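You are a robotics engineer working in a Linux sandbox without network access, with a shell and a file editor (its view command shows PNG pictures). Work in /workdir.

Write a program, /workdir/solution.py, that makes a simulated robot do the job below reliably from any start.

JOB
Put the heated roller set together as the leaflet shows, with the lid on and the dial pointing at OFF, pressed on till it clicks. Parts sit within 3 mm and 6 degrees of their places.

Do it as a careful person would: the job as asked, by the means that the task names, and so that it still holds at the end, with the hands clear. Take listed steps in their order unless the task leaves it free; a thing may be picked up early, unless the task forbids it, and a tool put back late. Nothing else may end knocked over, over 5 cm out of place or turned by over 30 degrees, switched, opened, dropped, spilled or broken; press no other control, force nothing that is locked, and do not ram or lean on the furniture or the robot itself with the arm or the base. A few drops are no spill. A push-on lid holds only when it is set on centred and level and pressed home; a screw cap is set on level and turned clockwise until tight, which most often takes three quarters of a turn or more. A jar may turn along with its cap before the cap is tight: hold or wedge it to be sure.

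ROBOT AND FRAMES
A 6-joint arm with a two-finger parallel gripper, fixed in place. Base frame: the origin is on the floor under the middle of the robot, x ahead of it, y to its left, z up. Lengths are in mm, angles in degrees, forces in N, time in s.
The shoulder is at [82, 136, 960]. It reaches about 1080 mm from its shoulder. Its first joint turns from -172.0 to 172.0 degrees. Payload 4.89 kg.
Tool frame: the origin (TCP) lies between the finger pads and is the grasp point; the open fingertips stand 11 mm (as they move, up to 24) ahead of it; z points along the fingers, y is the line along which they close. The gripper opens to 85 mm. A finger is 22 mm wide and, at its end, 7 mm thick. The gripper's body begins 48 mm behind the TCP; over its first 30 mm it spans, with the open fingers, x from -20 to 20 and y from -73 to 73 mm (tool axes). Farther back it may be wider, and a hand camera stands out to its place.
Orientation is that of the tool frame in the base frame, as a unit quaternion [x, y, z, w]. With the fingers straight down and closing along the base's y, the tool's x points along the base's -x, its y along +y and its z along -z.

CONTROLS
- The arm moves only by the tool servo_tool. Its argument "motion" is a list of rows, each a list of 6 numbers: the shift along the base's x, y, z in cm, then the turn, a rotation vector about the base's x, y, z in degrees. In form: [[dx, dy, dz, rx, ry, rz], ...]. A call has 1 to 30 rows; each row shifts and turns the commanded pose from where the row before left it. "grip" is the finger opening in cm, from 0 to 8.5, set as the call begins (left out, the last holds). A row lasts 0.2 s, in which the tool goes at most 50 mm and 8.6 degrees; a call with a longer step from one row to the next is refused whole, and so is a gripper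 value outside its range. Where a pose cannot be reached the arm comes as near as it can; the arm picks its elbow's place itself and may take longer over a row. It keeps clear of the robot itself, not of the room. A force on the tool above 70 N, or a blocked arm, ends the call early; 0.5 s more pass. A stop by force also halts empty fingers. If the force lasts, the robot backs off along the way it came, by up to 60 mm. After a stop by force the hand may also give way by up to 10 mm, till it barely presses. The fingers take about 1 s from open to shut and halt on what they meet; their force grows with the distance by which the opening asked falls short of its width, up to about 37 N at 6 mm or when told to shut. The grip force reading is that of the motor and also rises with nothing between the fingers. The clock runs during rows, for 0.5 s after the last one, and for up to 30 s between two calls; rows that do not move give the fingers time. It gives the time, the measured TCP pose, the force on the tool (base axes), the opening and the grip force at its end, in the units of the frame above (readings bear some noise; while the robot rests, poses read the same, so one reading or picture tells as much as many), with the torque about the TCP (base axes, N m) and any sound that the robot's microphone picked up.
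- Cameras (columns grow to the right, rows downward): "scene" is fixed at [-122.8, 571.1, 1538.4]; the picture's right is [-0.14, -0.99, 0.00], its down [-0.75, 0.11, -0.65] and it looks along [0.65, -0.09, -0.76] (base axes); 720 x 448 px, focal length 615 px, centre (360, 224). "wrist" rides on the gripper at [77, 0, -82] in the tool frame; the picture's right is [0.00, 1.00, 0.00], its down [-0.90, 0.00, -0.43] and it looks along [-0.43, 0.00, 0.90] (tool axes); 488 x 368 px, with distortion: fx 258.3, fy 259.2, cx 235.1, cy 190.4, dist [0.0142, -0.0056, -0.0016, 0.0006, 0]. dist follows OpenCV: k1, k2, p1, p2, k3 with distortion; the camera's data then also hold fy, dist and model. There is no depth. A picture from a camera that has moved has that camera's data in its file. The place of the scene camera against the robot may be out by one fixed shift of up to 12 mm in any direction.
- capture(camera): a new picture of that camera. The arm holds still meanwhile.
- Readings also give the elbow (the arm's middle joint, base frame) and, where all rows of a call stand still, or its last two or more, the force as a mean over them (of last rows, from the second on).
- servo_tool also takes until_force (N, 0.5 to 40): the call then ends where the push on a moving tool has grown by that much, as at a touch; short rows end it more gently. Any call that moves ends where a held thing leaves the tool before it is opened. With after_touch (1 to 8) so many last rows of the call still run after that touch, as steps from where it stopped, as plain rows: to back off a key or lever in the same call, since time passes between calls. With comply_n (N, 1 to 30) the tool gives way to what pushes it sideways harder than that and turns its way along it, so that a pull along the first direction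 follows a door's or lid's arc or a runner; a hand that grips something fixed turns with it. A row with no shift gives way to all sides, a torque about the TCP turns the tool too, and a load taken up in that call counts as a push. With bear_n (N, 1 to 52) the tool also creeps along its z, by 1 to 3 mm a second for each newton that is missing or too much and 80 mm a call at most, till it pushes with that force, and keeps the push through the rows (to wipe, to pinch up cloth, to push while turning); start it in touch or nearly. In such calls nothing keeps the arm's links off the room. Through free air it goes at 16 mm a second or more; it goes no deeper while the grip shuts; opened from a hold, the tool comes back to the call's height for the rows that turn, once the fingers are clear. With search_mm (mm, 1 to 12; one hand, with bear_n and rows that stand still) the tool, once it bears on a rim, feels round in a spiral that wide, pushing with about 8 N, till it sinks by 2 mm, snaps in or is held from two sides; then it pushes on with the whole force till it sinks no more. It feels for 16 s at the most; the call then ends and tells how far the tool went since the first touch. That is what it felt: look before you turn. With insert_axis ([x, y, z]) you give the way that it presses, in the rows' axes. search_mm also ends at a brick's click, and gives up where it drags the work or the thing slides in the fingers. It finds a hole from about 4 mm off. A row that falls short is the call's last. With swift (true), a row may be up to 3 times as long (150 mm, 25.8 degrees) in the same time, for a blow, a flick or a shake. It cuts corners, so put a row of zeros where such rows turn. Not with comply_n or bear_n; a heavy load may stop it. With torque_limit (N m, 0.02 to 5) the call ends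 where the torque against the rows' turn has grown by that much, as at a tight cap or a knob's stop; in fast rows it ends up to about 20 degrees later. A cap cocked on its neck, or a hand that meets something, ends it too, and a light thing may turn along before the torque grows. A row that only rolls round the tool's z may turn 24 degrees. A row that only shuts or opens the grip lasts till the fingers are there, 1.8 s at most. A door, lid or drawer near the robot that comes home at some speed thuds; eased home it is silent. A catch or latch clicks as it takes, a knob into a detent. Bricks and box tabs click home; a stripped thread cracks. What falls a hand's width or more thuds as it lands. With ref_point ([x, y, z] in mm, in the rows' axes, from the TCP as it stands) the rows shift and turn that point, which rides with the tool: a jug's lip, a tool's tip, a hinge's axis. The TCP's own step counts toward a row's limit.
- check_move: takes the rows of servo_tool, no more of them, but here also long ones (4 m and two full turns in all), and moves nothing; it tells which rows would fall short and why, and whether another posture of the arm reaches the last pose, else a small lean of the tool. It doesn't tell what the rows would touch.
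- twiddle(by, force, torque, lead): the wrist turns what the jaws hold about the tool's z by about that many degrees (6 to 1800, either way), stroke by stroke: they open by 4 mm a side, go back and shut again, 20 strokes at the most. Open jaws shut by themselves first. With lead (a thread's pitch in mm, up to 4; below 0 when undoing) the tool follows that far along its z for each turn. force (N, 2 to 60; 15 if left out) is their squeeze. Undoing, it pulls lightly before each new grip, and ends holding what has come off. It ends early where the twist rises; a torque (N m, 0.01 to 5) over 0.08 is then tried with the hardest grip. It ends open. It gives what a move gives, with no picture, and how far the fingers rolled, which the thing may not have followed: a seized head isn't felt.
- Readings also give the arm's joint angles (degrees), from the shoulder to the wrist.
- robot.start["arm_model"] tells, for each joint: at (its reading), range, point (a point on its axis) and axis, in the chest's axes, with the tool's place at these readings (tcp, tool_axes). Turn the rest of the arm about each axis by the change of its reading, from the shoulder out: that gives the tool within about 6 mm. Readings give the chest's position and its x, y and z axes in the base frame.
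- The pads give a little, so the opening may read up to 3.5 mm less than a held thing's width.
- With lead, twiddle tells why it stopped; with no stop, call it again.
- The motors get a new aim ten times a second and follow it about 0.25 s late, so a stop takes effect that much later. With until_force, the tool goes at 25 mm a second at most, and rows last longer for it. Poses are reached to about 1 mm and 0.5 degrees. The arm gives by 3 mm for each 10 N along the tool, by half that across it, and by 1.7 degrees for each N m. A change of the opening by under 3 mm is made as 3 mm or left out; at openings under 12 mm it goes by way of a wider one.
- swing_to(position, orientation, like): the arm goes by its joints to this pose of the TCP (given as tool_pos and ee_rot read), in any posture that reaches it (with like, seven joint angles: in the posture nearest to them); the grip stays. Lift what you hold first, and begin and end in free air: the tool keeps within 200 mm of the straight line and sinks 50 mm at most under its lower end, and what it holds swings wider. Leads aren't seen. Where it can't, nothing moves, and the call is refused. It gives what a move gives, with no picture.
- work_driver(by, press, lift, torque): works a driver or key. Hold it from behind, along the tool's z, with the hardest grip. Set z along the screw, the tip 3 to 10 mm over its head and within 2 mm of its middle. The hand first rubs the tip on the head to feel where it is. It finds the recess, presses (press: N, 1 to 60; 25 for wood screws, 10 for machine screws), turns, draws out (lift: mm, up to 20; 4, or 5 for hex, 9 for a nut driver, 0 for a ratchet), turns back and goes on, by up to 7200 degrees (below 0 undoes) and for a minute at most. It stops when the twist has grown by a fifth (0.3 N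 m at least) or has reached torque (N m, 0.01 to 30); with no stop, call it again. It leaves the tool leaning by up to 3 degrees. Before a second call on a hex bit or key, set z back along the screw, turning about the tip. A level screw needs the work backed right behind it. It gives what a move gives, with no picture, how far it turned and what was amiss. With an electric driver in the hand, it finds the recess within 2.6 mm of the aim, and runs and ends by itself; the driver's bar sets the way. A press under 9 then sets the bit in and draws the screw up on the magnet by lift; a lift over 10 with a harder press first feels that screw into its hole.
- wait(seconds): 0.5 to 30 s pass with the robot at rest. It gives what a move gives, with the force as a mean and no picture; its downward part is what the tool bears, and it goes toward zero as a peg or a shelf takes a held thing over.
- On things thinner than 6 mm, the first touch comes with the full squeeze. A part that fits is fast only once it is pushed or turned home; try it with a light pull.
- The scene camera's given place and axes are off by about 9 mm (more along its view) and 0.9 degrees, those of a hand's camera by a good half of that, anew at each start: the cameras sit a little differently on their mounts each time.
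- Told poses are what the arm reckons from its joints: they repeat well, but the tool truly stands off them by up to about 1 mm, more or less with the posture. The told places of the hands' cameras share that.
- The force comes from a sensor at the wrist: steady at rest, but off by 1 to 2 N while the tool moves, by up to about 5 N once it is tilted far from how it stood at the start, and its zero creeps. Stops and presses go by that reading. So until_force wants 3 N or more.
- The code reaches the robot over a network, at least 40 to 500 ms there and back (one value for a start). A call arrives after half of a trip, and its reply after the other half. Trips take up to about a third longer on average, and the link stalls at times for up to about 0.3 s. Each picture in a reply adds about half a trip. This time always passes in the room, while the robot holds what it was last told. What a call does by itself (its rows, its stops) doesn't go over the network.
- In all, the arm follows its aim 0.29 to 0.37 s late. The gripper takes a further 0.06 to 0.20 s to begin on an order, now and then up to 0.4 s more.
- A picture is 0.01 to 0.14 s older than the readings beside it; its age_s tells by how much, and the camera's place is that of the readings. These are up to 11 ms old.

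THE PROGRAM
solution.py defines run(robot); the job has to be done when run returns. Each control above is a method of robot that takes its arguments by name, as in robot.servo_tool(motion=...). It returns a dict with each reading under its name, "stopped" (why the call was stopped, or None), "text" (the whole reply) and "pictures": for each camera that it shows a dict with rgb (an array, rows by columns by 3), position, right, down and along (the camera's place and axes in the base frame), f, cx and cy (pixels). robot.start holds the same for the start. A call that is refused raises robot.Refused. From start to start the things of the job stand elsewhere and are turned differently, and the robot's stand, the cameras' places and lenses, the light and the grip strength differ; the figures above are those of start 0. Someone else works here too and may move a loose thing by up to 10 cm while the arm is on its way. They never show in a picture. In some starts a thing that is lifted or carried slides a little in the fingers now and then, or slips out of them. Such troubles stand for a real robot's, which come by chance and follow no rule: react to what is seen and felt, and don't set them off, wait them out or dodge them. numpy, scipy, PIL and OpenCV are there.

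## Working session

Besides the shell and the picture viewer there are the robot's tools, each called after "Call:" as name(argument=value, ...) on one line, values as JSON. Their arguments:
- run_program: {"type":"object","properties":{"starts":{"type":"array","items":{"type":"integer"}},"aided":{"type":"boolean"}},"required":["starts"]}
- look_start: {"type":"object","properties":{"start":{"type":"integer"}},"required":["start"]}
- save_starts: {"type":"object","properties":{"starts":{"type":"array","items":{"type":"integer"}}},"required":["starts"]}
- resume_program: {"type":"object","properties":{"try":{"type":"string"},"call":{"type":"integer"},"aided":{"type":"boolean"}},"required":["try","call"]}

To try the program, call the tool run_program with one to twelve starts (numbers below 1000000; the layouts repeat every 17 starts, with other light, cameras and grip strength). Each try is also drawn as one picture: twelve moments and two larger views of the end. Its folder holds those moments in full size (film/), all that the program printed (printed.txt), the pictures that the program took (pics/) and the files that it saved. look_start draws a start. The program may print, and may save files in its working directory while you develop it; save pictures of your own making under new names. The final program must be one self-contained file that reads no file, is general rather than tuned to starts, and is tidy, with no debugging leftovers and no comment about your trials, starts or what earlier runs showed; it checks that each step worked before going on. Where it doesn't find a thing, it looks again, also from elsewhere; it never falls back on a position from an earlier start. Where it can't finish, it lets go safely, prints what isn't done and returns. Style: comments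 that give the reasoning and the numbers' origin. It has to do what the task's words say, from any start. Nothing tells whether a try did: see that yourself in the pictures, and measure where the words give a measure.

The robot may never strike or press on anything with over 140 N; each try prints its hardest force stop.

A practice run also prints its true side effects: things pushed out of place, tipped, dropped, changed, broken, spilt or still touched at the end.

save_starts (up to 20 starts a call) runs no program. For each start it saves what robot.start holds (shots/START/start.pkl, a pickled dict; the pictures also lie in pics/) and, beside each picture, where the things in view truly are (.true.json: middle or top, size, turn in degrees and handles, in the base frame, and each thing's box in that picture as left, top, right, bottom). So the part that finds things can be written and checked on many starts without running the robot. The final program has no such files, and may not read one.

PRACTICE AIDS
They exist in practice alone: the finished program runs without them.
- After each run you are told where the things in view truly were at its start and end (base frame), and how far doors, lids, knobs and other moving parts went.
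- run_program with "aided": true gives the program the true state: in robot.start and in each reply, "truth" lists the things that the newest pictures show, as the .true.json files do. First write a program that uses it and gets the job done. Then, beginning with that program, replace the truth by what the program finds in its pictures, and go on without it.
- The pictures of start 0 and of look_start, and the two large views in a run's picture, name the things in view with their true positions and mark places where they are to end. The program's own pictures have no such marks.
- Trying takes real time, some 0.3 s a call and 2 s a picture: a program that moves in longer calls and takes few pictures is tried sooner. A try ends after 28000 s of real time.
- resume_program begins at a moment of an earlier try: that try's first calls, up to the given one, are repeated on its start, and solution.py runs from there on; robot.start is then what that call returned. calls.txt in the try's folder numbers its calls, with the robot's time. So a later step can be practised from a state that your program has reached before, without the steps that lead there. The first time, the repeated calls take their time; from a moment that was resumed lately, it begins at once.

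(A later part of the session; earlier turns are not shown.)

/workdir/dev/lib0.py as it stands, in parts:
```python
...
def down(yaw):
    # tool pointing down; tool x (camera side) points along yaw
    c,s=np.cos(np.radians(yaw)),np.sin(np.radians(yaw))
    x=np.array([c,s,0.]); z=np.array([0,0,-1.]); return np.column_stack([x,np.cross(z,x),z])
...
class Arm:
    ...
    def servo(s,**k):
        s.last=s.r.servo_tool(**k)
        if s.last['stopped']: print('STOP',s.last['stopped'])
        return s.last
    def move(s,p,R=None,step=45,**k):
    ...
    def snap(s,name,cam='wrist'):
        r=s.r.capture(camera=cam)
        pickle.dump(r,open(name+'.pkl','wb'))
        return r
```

View /tmp/m.png

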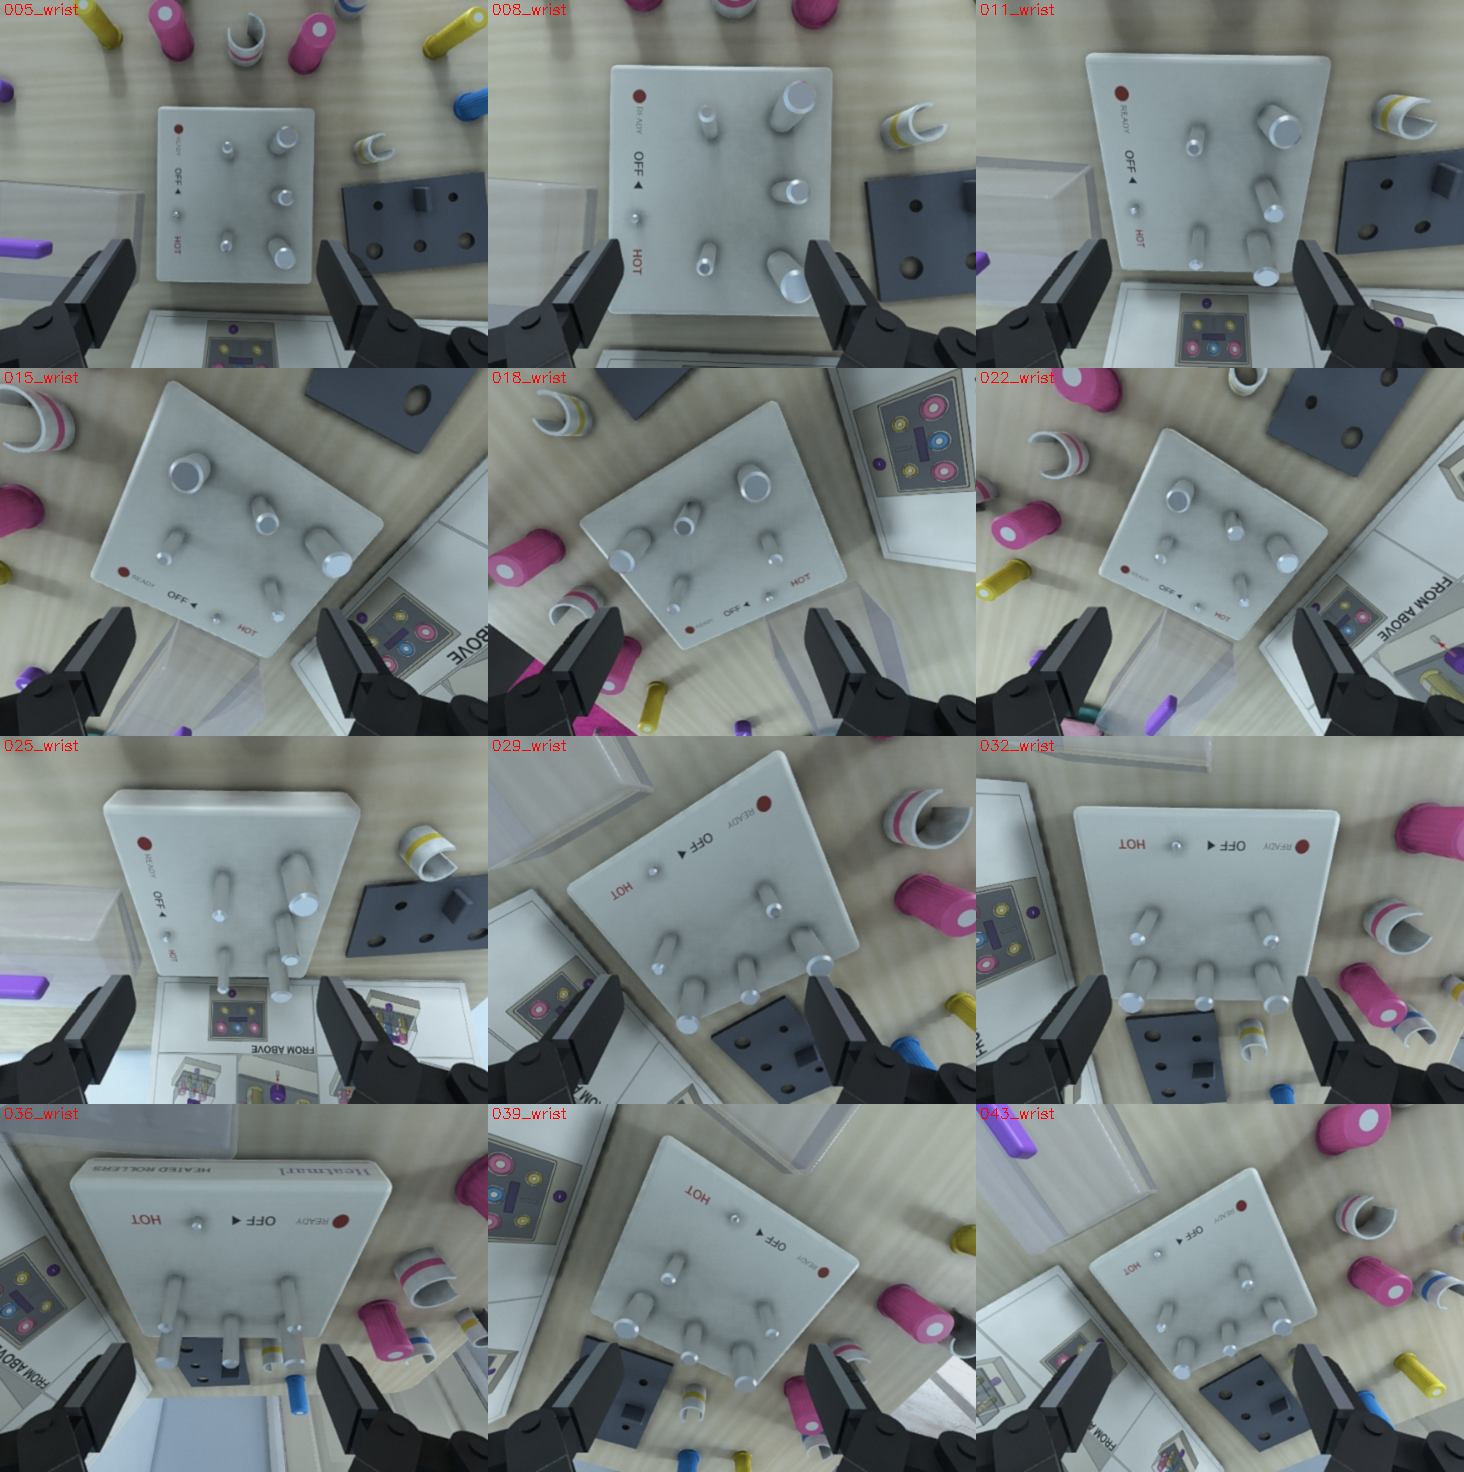

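View /tmp/m2.png

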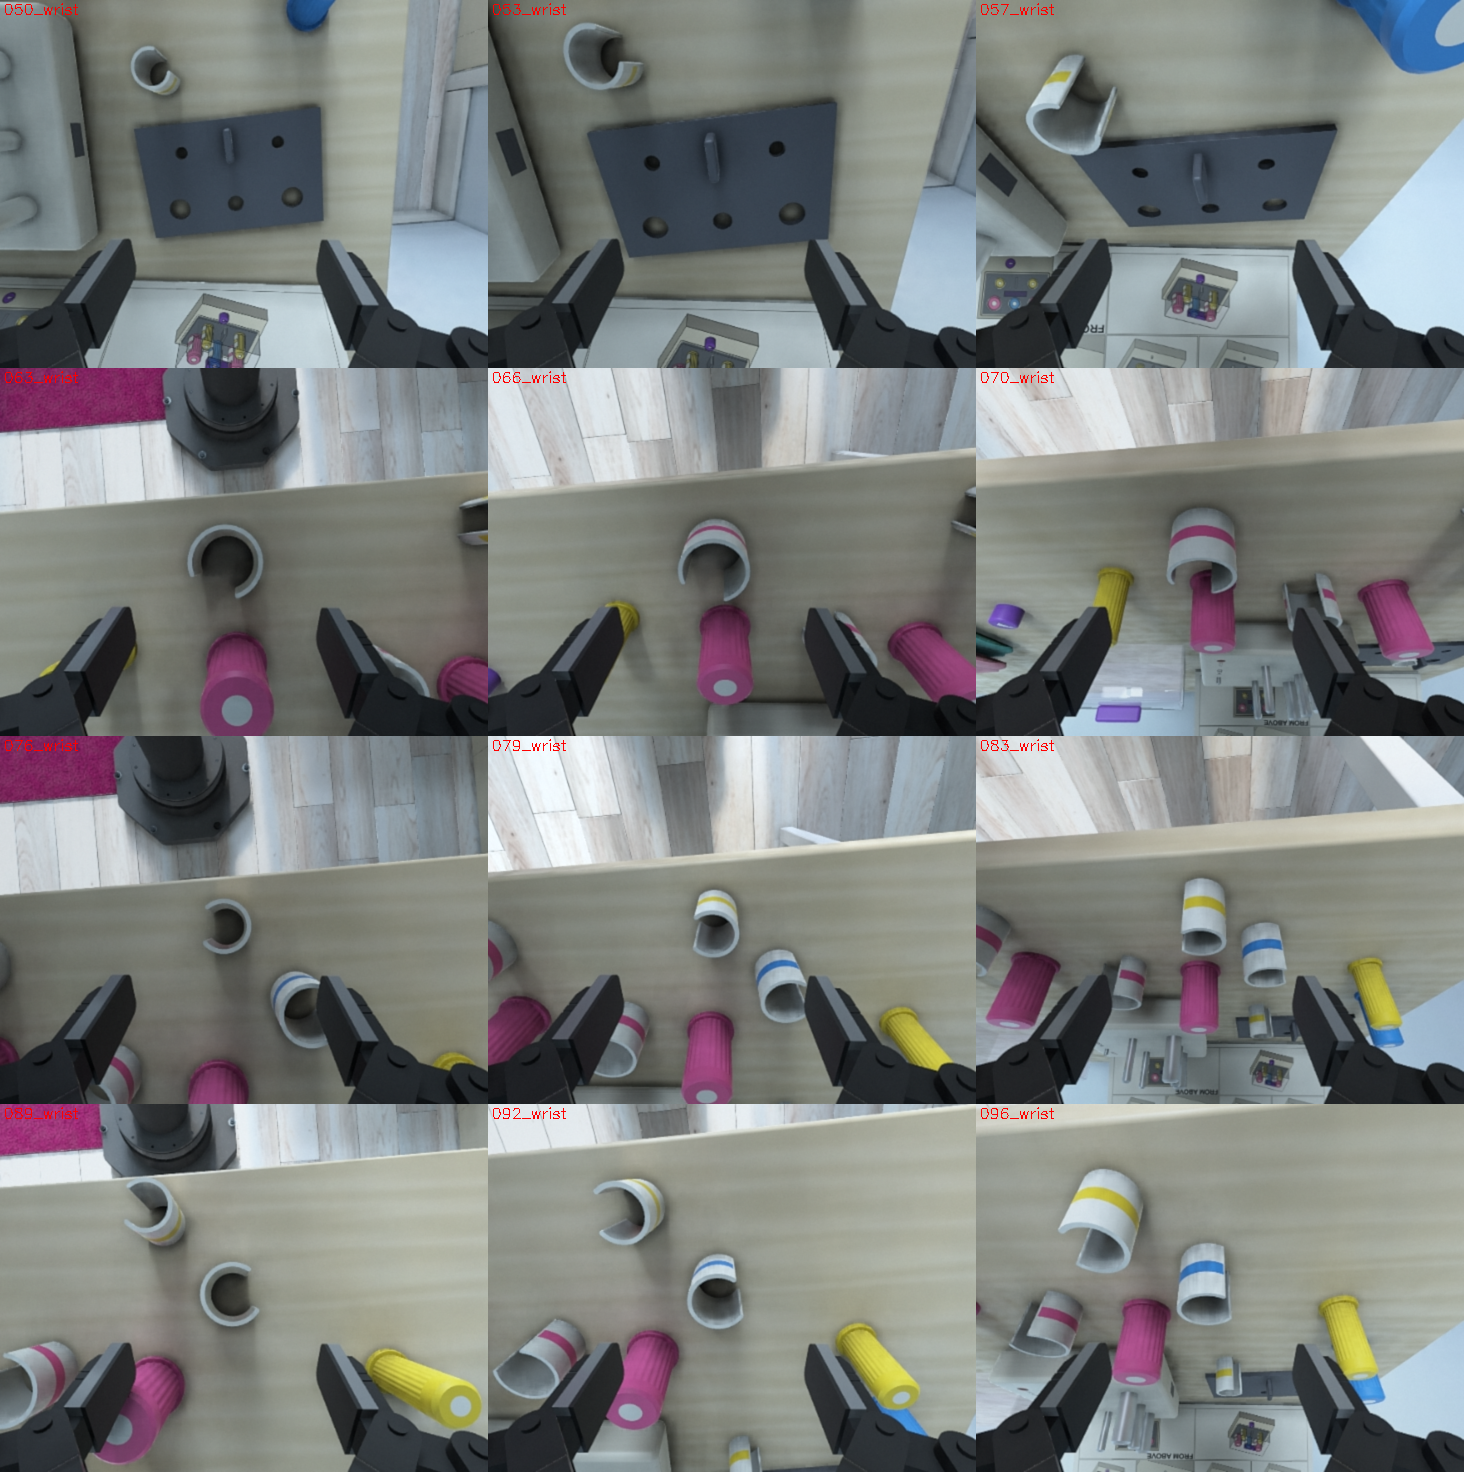

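View /tmp/m3.png

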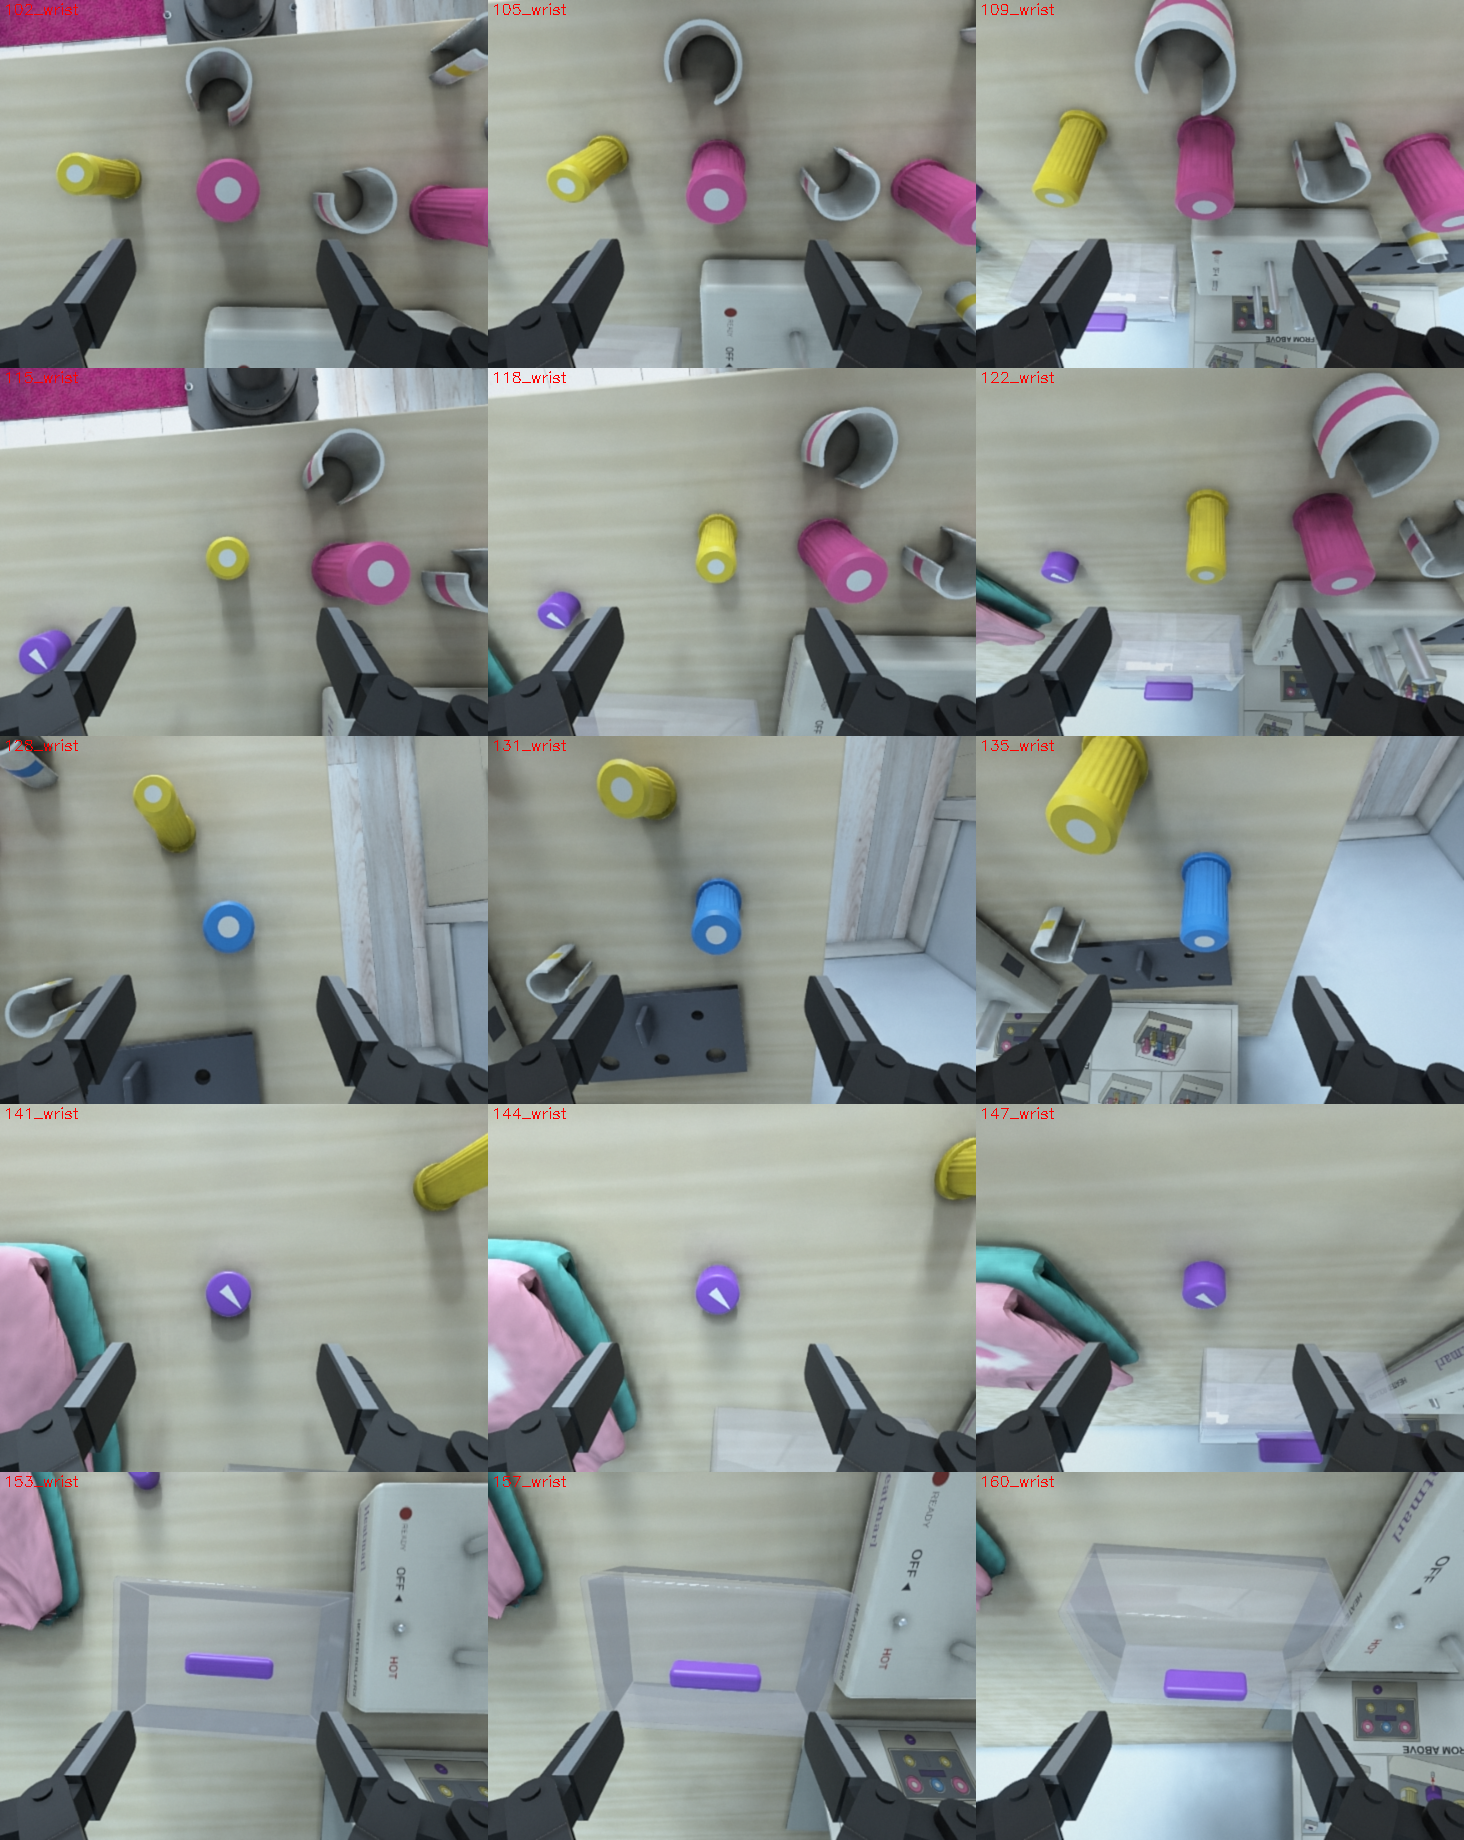

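```bash
cd /workdir; cat > dev/v0.py <<'E'
import numpy as np, cv2, pickle, glob, json
from scipy.spatial.transform import Rotation as Rot
from scipy.optimize import least_squares
from scipy import ndimage as ndi
class V:
    cal=np.zeros(6)
    def __init__(s,p):
        s.rgb=p['rgb']; s.im=p['rgb'].astype(np.float32)
        s.R0=Rot.from_matrix(np.column_stack([p['right'],p['down'],p['along']])).as_matrix(); s.t0=np.array(p['position'],float)
        s.f=np.array([p['f'],p.get('fy',p['f'])]); s.c=np.array([p['cx'],p['cy']]); s.d=np.array(p.get('dist',[0]*5),float)
    def pose(s,cal=None):
        cal=s.cal if cal is None else cal
        return s.R0@Rot.from_rotvec(cal[3:6],degrees=True).as_matrix(), s.t0+s.R0@cal[:3]
    def proj(s,P,cal=None):
        R,t=s.pose(cal); q=(np.asarray(P,float)-t)@R
        z=np.maximum(q[...,2],1e-3); x=q[...,0]/z;y=q[...,1]/z; r2=np.minimum(x*x+y*y,2.5)
        k1,k2,p1,p2,k3=s.d; g=1+r2*(k1+r2*(k2+r2*k3))
        uv=np.stack([x*g+2*p1*x*y+p2*(r2+2*x*x), y*g+p1*(r2+2*y*y)+2*p2*x*y],-1)
        return uv*s.f+s.c
    def ortho(s,c,yaw,w,h,res):
        a=np.radians(yaw); ex=np.array([np.cos(a),np.sin(a),0]);ey=np.array([-np.sin(a),np.cos(a),0])
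        X,Y=np.meshgrid(np.arange(-w/2,w/2+1e-6,res),np.arange(h/2,-h/2-1e-6,-res))
        uv=s.proj(np.array(c)+X[...,None]*ex+Y[...,None]*ey).astype(np.float32)
        return cv2.remap(s.rgb,uv[...,0],uv[...,1],cv2.INTER_CUBIC)
def load(run):
    out={}
    for f in glob.glob(run+'/*.pkl'):
        r=pickle.load(open(f,'rb')); out[f.split('/')[-1][:-4]]=V(r['pictures']['wrist'])
    return out
E
cat > dev/cal0.py <<'E'
import sys; sys.path.insert(0,'dev')
from v0 import *
vs=load('runs/004_start0')
a=np.radians(40)
pts=[[455,409,796],[369,535,796],[289,722,796],[501,342,796],[261,646,796],[547-72*np.cos(a)+62*np.sin(a),577-72*np.sin(a)-62*np.cos(a),776]]
rad=[7,7,6,5,5,5]
P=np.array(pts,float)
def measure():
  obs=[]
  for n,v in vs.items():
    for j,p in enumerate(P):
        uv=v.proj(p)
        if not(15<uv[0]<470 and 15<uv[1]<235): continue
        R,t=v.pose()
        if (t-p)[2]/np.linalg.norm(t-p)<0.6: continue
        res=.25;o=v.ortho(p,0,40,40,res).astype(np.float32)
        if j<5:
            g=o.min(2); sat=1-g/(o.max(2)+1)
            m=(sat<0.3)&(g>100)
        else:
            m=(o[...,0]>o[...,1]*1.25)
        l,k=ndi.label(m)
        for i in range(1,k+1):
            mm=l==i
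            if mm[0].any() or mm[-1].any() or mm[:,0].any() or mm[:,-1].any(): continue
            A=mm.sum()*res*res
            if A<40 or A>220: continue
            g=o.min(2) if j<5 else -o[...,1]
            hi=np.median(g[ndi.binary_erosion(mm,iterations=5)]); ring=ndi.binary_dilation(mm,iterations=8)&~ndi.binary_dilation(mm,iterations=5); lo=np.median(g[ring])
            w=np.clip(((g-lo)/(hi-lo)-.25)*2,0,1)*ndi.binary_dilation(mm,iterations=5)
            cy,cx=ndi.center_of_mass(w)
            q=p+[cx*res-20,20-cy*res,0]
            obs.append((n,j,v.proj(q),np.sqrt(w.sum()*res*res/np.pi)))
  return obs
for it in range(3):
    obs=measure()
    def f(x): return np.concatenate([vs[n].proj(x[6:].reshape(-1,3)[j],x[:6])-uv for n,j,uv,_ in obs])
    r=least_squares(f,np.r_[V.cal,P.ravel()],loss='soft_l1',f_scale=.3)
    V.cal=r.x[:6];P=r.x[6:].reshape(-1,3)
    print(len(obs),V.cal.round(2),np.sqrt(np.mean(r.fun**2)),np.median(abs(r.fun)));print(P.round(2))
for j in range(6): print(j,np.median([o[3] for o in obs if o[1]==j]))
for o,e in zip(obs,r.fun.reshape(-1,2)): print(o[0],o[1],o[2].round(),e.round(2))
np.save('/tmp/cal.npy',V.cal)
E
python3 dev/cal0.py
```

```text
29 [ 4.45  0.91 -2.65  0.39 -0.15 -0.29] 0.18147079628089136 0.10628770520456499
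[[454.81 409.04 796.34]
 [368.23 534.95 795.75]
 [288.2  721.86 796.99]
 [500.44 342.01 796.38]
 [260.79 645.87 796.27]
 [531.94 485.97 778.15]]
30 [ 4.34  1.01 -2.6   0.4  -0.13 -0.27] 0.19030441638301132 0.09948783520819404
[[454.93 409.03 796.32]
 [368.32 535.03 795.84]
 [288.3  721.86 797.  ]
 [500.52 342.02 796.34]
 [260.89 645.89 796.29]
 [531.95 486.03 778.2 ]]
30 [ 4.34  1.01 -2.6   0.4  -0.13 -0.27] 0.19030176775389804 0.0996186633310856
[[454.94 409.03 796.32]
 [368.32 535.03 795.84]
 [288.3  721.86 797.  ]
 [500.52 342.02 796.34]
 [260.89 645.89 796.29]
 [531.95 486.03 778.2 ]]
0 7.0250864
1 7.0834303
2 5.66838
3 4.8745155
4 4.795784
5 4.8532543
p31 2 [228. 199.] [0.39 0.  ]
p31 4 [133.  53.] [ 0.11 -0.28]
p28 0 [370. 213.] [ 0.05 -0.09]
p28 3 [228. 199.] [ 0.28 -0.08]
p25 0 [228. 199.] [0.07 0.01]
p25 3 [ 78. 185.] [ 0.04 -0.09]
base8 5 [326. 110.] [-0.15  0.23]
base6 5 [144. 107.] [ 0.33 -0.02]
p36 5 [405.  41.] [-0.08 -0.16]
base11 0 [392.  16.] [0.19 0.25]
base11 1 [419. 188.] [0.13 0.08]
base11 5 [265. 101.] [0.19 0.24]
base1 5 [151.  96.] [-0.09 -0.22]
base3 5 [123. 204.] [0.06 0.15]
p24 0 [227. 190.] [-0.01  0.05]
p24 3 [ 75. 173.] [-0.17 -0.02]
base9 5 [340. 117.] [-0.23 -0.06]
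base10 5 [335. 168.] [ 0.06 -0.36]
p27 0 [380. 205.] [-0.25  0.11]
p27 3 [227. 190.] [-0.09  0.18]
p32 4 [105.  95.] [0.11 0.06]
base2 5 [145.  93.] [-0.19 -0.03]
base4 1 [ 17. 203.] [ 0.11 -0.03]
base7 5 [275.  68.] [ 0.05 -0.15]
base5 0 [ 32. 166.] [-0.18  0.15]
base5 5 [149. 201.] [0.02 0.01]
base0 1 [319.  29.] [-0.02 -0.01]
base0 5 [178. 129.] [ 0.09 -0.05]
p30 2 [228. 191.] [-0.36 -0.  ]
p30 4 [153.  58.] [-0.82  0.13]
```

```bash
cd /workdir; cat > /tmp/a.py <<'E'
import sys; sys.path.insert(0,'dev')
from v0 import *
vs=load('runs/004_start0'); V.cal=np.load('/tmp/cal.npy')
def grid(o,w,h,res,st=10):
    o=np.ascontiguousarray(np.clip(o*1.25,0,255).astype(np.uint8)[:,:,::-1])
    for x in range(-int(w/2)//st*st,int(w/2)+1,st):
        for y in range(-int(h/2)//st*st,int(h/2)+1,st):
            cv2.circle(o,(int(round((x+w/2)/res)),int(round((h/2-y)/res))),2 if x==0 or y==0 else 1,(0,0,255),-1)
    return o
def med(names,c,yaw,w,h,res): return grid(np.median([vs[n].ortho(c,yaw,w,h,res) for n in names],0),w,h,res)
n=[f'base{i}' for i in (0,1,2,3,4,5,7,8,10,11)]
a=med(n,[547,577,778],40,200,180,.25);b=med(n,[547,577,826],40,200,180,.25)
c=med(['p12','p13'],[434,765,744],-43,200,180,.25);d=med(['p36','p37'],[712,455,830],126,200,180,.25)
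cv2.imwrite('/tmp/m.png',np.vstack([np.hstack([a,b]),np.hstack([c,d])]))
E
python3 /tmp/a.py
```

```text
(no output)
```

View /tmp/m.png

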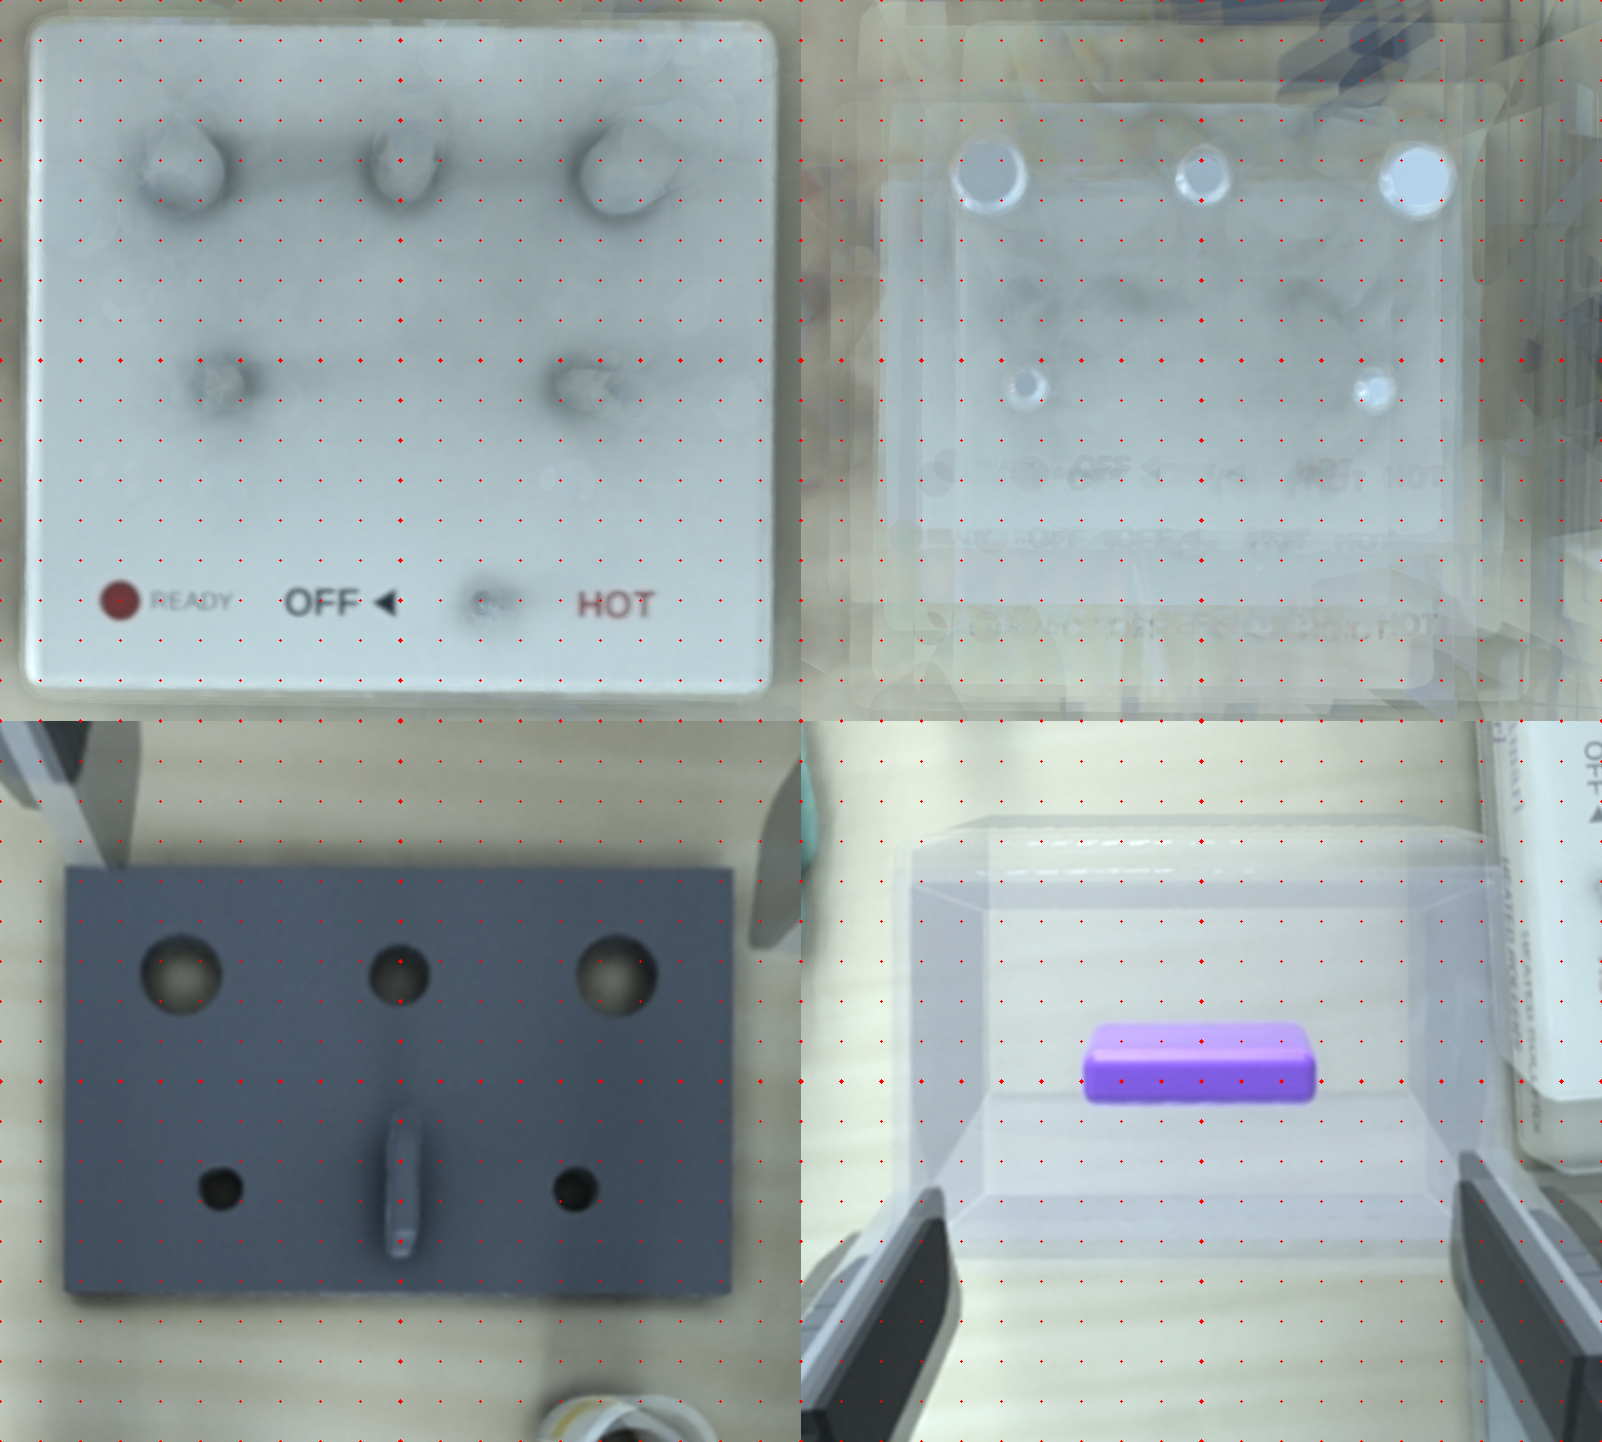

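```bash
cd /workdir; cat > /tmp/a.py <<'E'
import sys; sys.path.insert(0,'dev')
from v0 import *
vs=load('runs/004_start0'); V.cal=np.load('/tmp/cal.npy')
def grid(o,w,h,res,st=5):
    o=np.ascontiguousarray(np.clip(o*1.25,0,255).astype(np.uint8)[:,:,::-1])
    for x in range(-int(w/2)//st*st,int(w/2)+1,st):
        for y in range(-int(h/2)//st*st,int(h/2)+1,st):
            cv2.circle(o,(int(round((x+w/2)/res)),int(round((h/2-y)/res))),2 if x==0 or y==0 else 1,(0,0,255),-1)
    return o
def med(names,c,yaw,w=50,h=50,res=.125): return grid(np.mean([vs[n].ortho(c,yaw,w,h,res) for n in names],0),w,h,res)
L=[med(['p15'],[406,361,776],105),med(['p18'],[282,471,776],36),med(['p21'],[291,534,776],-128),med(['p33'],[635,285,757],-99),
med(['p24'],[455,409,796],0),med(['p27'],[500.5,342,796],0),med(['p30'],[288.3,721.9,796],0),med(['p34'],[635,285,757],-99)]
# side views: vertical plane through the axis, facing camera
def side(n,c,w=50,h=75,res=.125):
    v=vs[n];R,t=v.pose(); d=t-np.array(c);d[2]=0;d/=np.linalg.norm(d); ex=np.cross([0,0,1],d)
    X,Y=np.meshgrid(np.arange(-w/2,w/2+1e-6,res),np.arange(h/2,-h/2-1e-6,-res))
    uv=v.proj(np.array(c)+X[...,None]*ex+Y[...,None]*[0,0,1]).astype(np.float32)
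    return grid(cv2.remap(v.rgb,uv[...,0],uv[...,1],cv2.INTER_CUBIC),w,h,res)
M=[side('p26',[455,409,770]),side('p29',[500.5,342,770]),side('p32',[288.3,721.9,770]),side('p17',[406,361,760])]
cv2.imwrite('/tmp/m.png',np.vstack([np.hstack(L[:4]),np.hstack(L[4:]),np.hstack(M)]))
E
python3 /tmp/a.py
```

```text
(no output)
```

View /tmp/m.png

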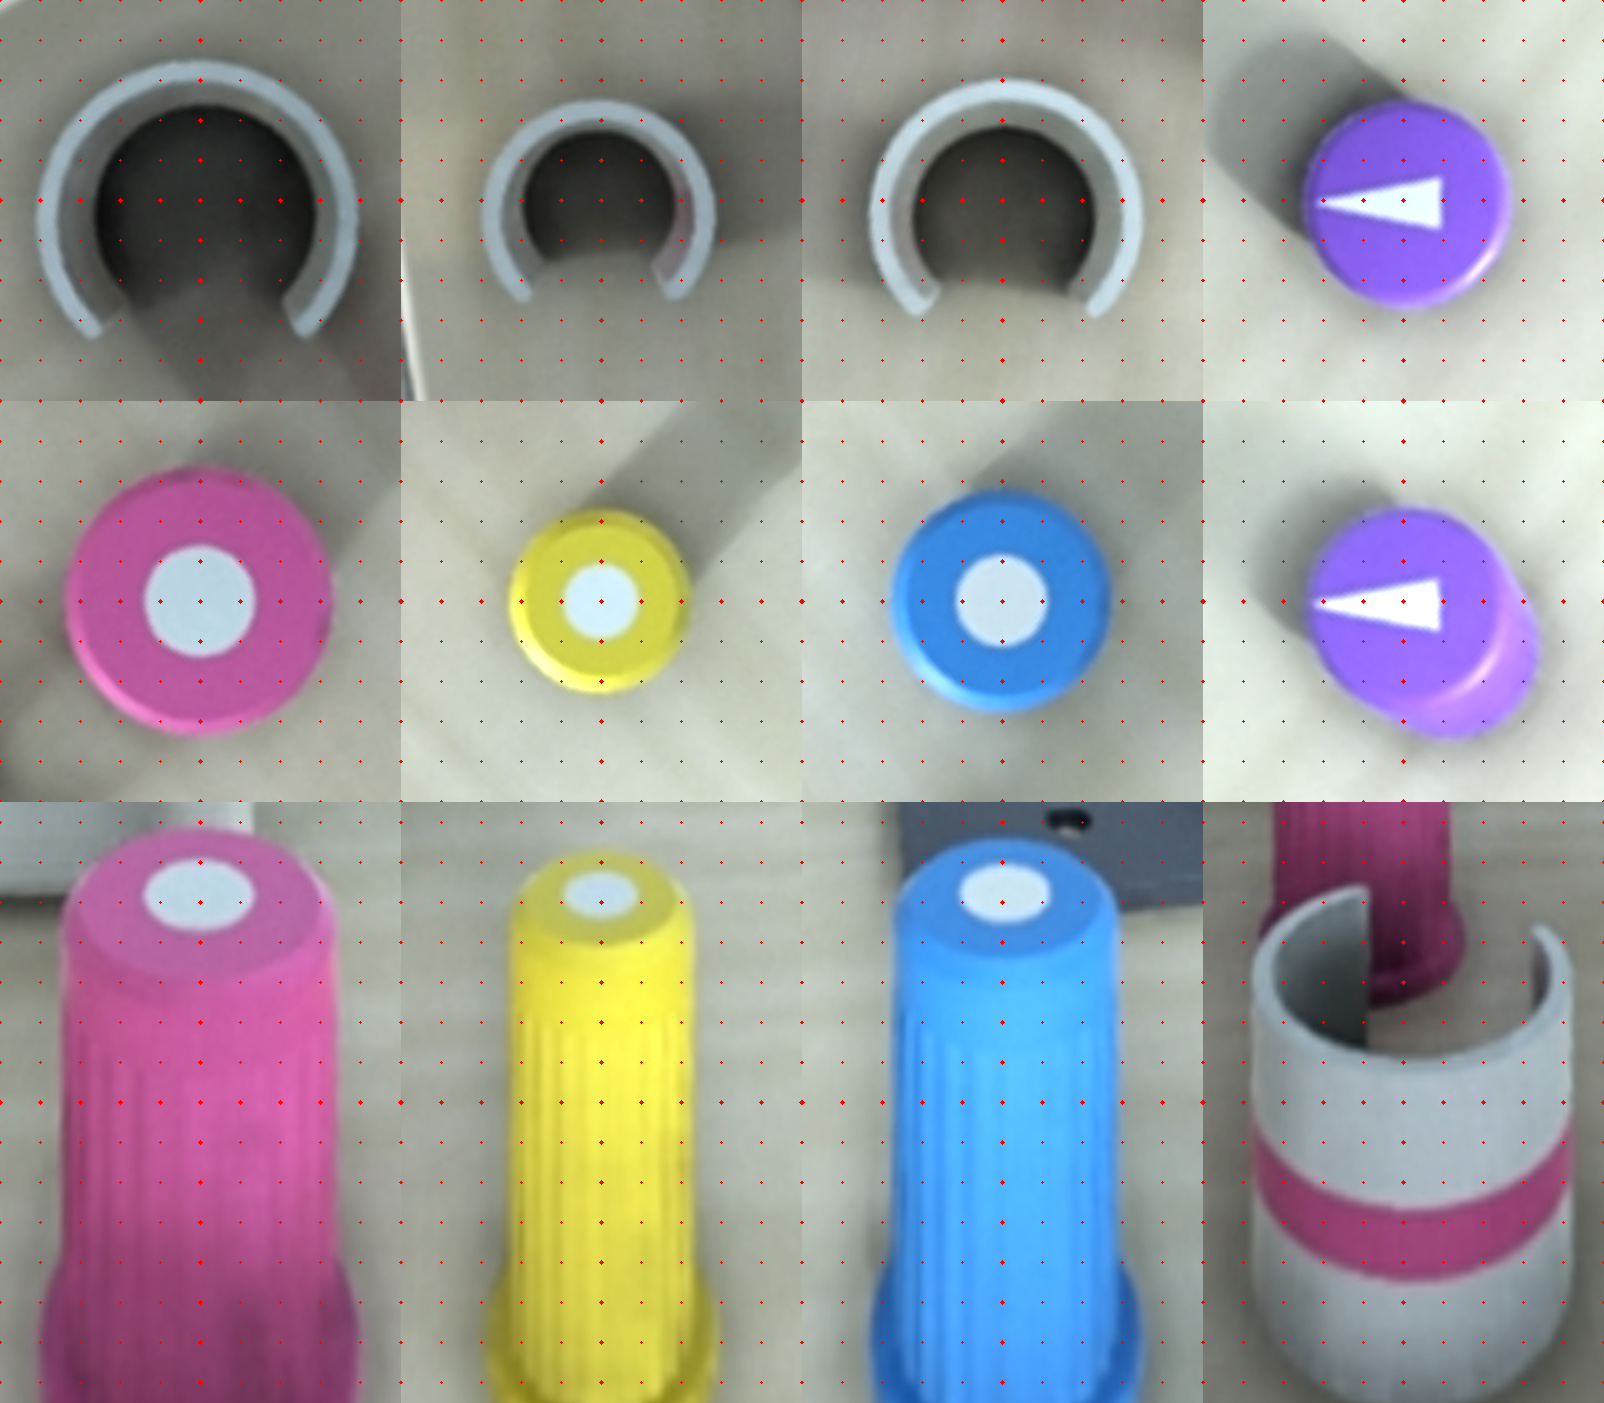

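```bash
cd /workdir; cat > /tmp/a.py <<'E'
import sys; sys.path.insert(0,'dev')
from v0 import *
vs=load('runs/004_start0'); V.cal=np.load('/tmp/cal.npy')
def grid(o,w,h,res,st=5):
    o=np.ascontiguousarray(np.clip((o-60.)*1.6,0,255).astype(np.uint8)[:,:,::-1])
    for x in range(-int(w/2)//st*st,int(w/2)+1,st):
        for y in range(-int(h/2)//st*st,int(h/2)+1,st):
            cv2.circle(o,(int(round((x+w/2)/res)),int(round((h/2-y)/res))),1 if x==0 or y==0 else 0,(0,0,255),-1)
    return o
yaw=39.55;a=np.radians(yaw);B=np.array([547,577.1,0]);ex=np.array([np.cos(a),np.sin(a),0]);ey=np.array([-np.sin(a),np.cos(a),0])
rows=[]
for x,y,z in [(-54,46,826),(0,46,826),(54,46,826),(-44,-7,826),(44,-7,826),(22,-61,787)]:
    rows.append(np.hstack([grid(vs[f'base{i}'].ortho(B+ex*x+ey*y+[0,0,z],yaw,30,30,.17),30,30,.17) for i in (1,2,3,4,6,7,8,9,10)]))
cv2.imwrite('/tmp/m.png',np.vstack(rows))
E
python3 /tmp/a.py
```

```text
(no output)
```

View /tmp/m.png

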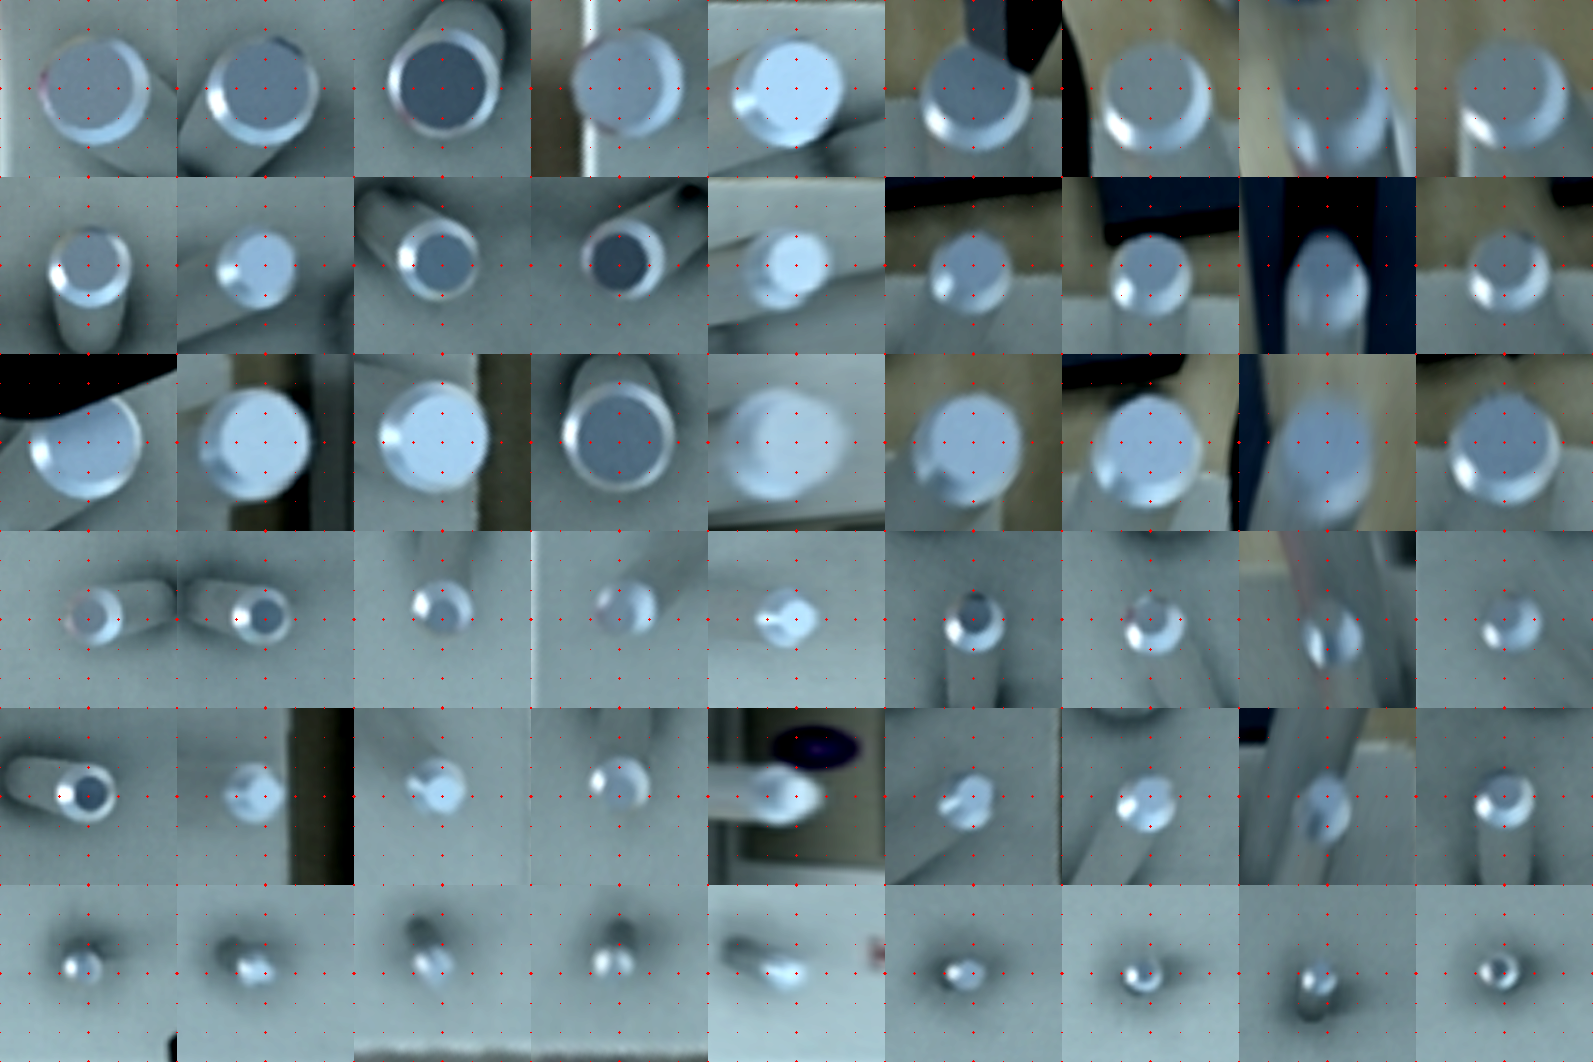

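```bash
cd /workdir; cat dev/lib0.py > solution.py; cat >> solution.py <<'E'
def run(robot):
    A=Arm(robot)
    g=np.array([500,500,900.]); R=down(220)
    def rep(s): print(s,A.last['time'],(A.p-g).round(1),Rot.from_matrix(A.R@R.T).as_rotvec(degrees=True).round(2),A.last['ft_force'])
    A.move(g,R); rep('move')
    for i in range(2): A.last=robot.wait(seconds=0.5); rep('wait')
    for i in range(2): A.servo(motion=[[0]*6]); rep('zero')
    for i in range(4): A.move(g,R); rep('corr')
    for i in range(5): A.servo(motion=[[0.03,0,0,0,0,0]]); rep('x+.3')
    for i in range(5): A.servo(motion=[[-0.03,0,0,0,0,0]]); rep('x-.3')
    for i in range(3): A.servo(motion=[[0,0.1,0,0,0,0]]); rep('y+1')
    for i in range(3): A.servo(motion=[[0,0,-1,0,0,0]]); rep('z-10')
    for i in range(3): A.servo(motion=[[0,0,1,0,0,0],[0]*6,[0]*6]); rep('z+10,0,0')
    for i in range(3): A.servo(motion=[[0,0,-1,0,0,0]],until_force=5); rep('z-10 uf')
    A.move(g,R); rep('move')
    for w in (6,4,3.4,3,2.4,2,1.2,.6,0):
        A.servo(motion=[[0]*6],grip=w); rep(f"grip {w} {A.last['gripper_width']} {A.last['grasp_force']}"); A.snap(f'g{w}')
    print(robot.check_move(motion=[[0,0,0,0,0,90],[0,0,0,0,0,90],[100,0,0,0,0,0]]))
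E
```

```text
(no output)
```

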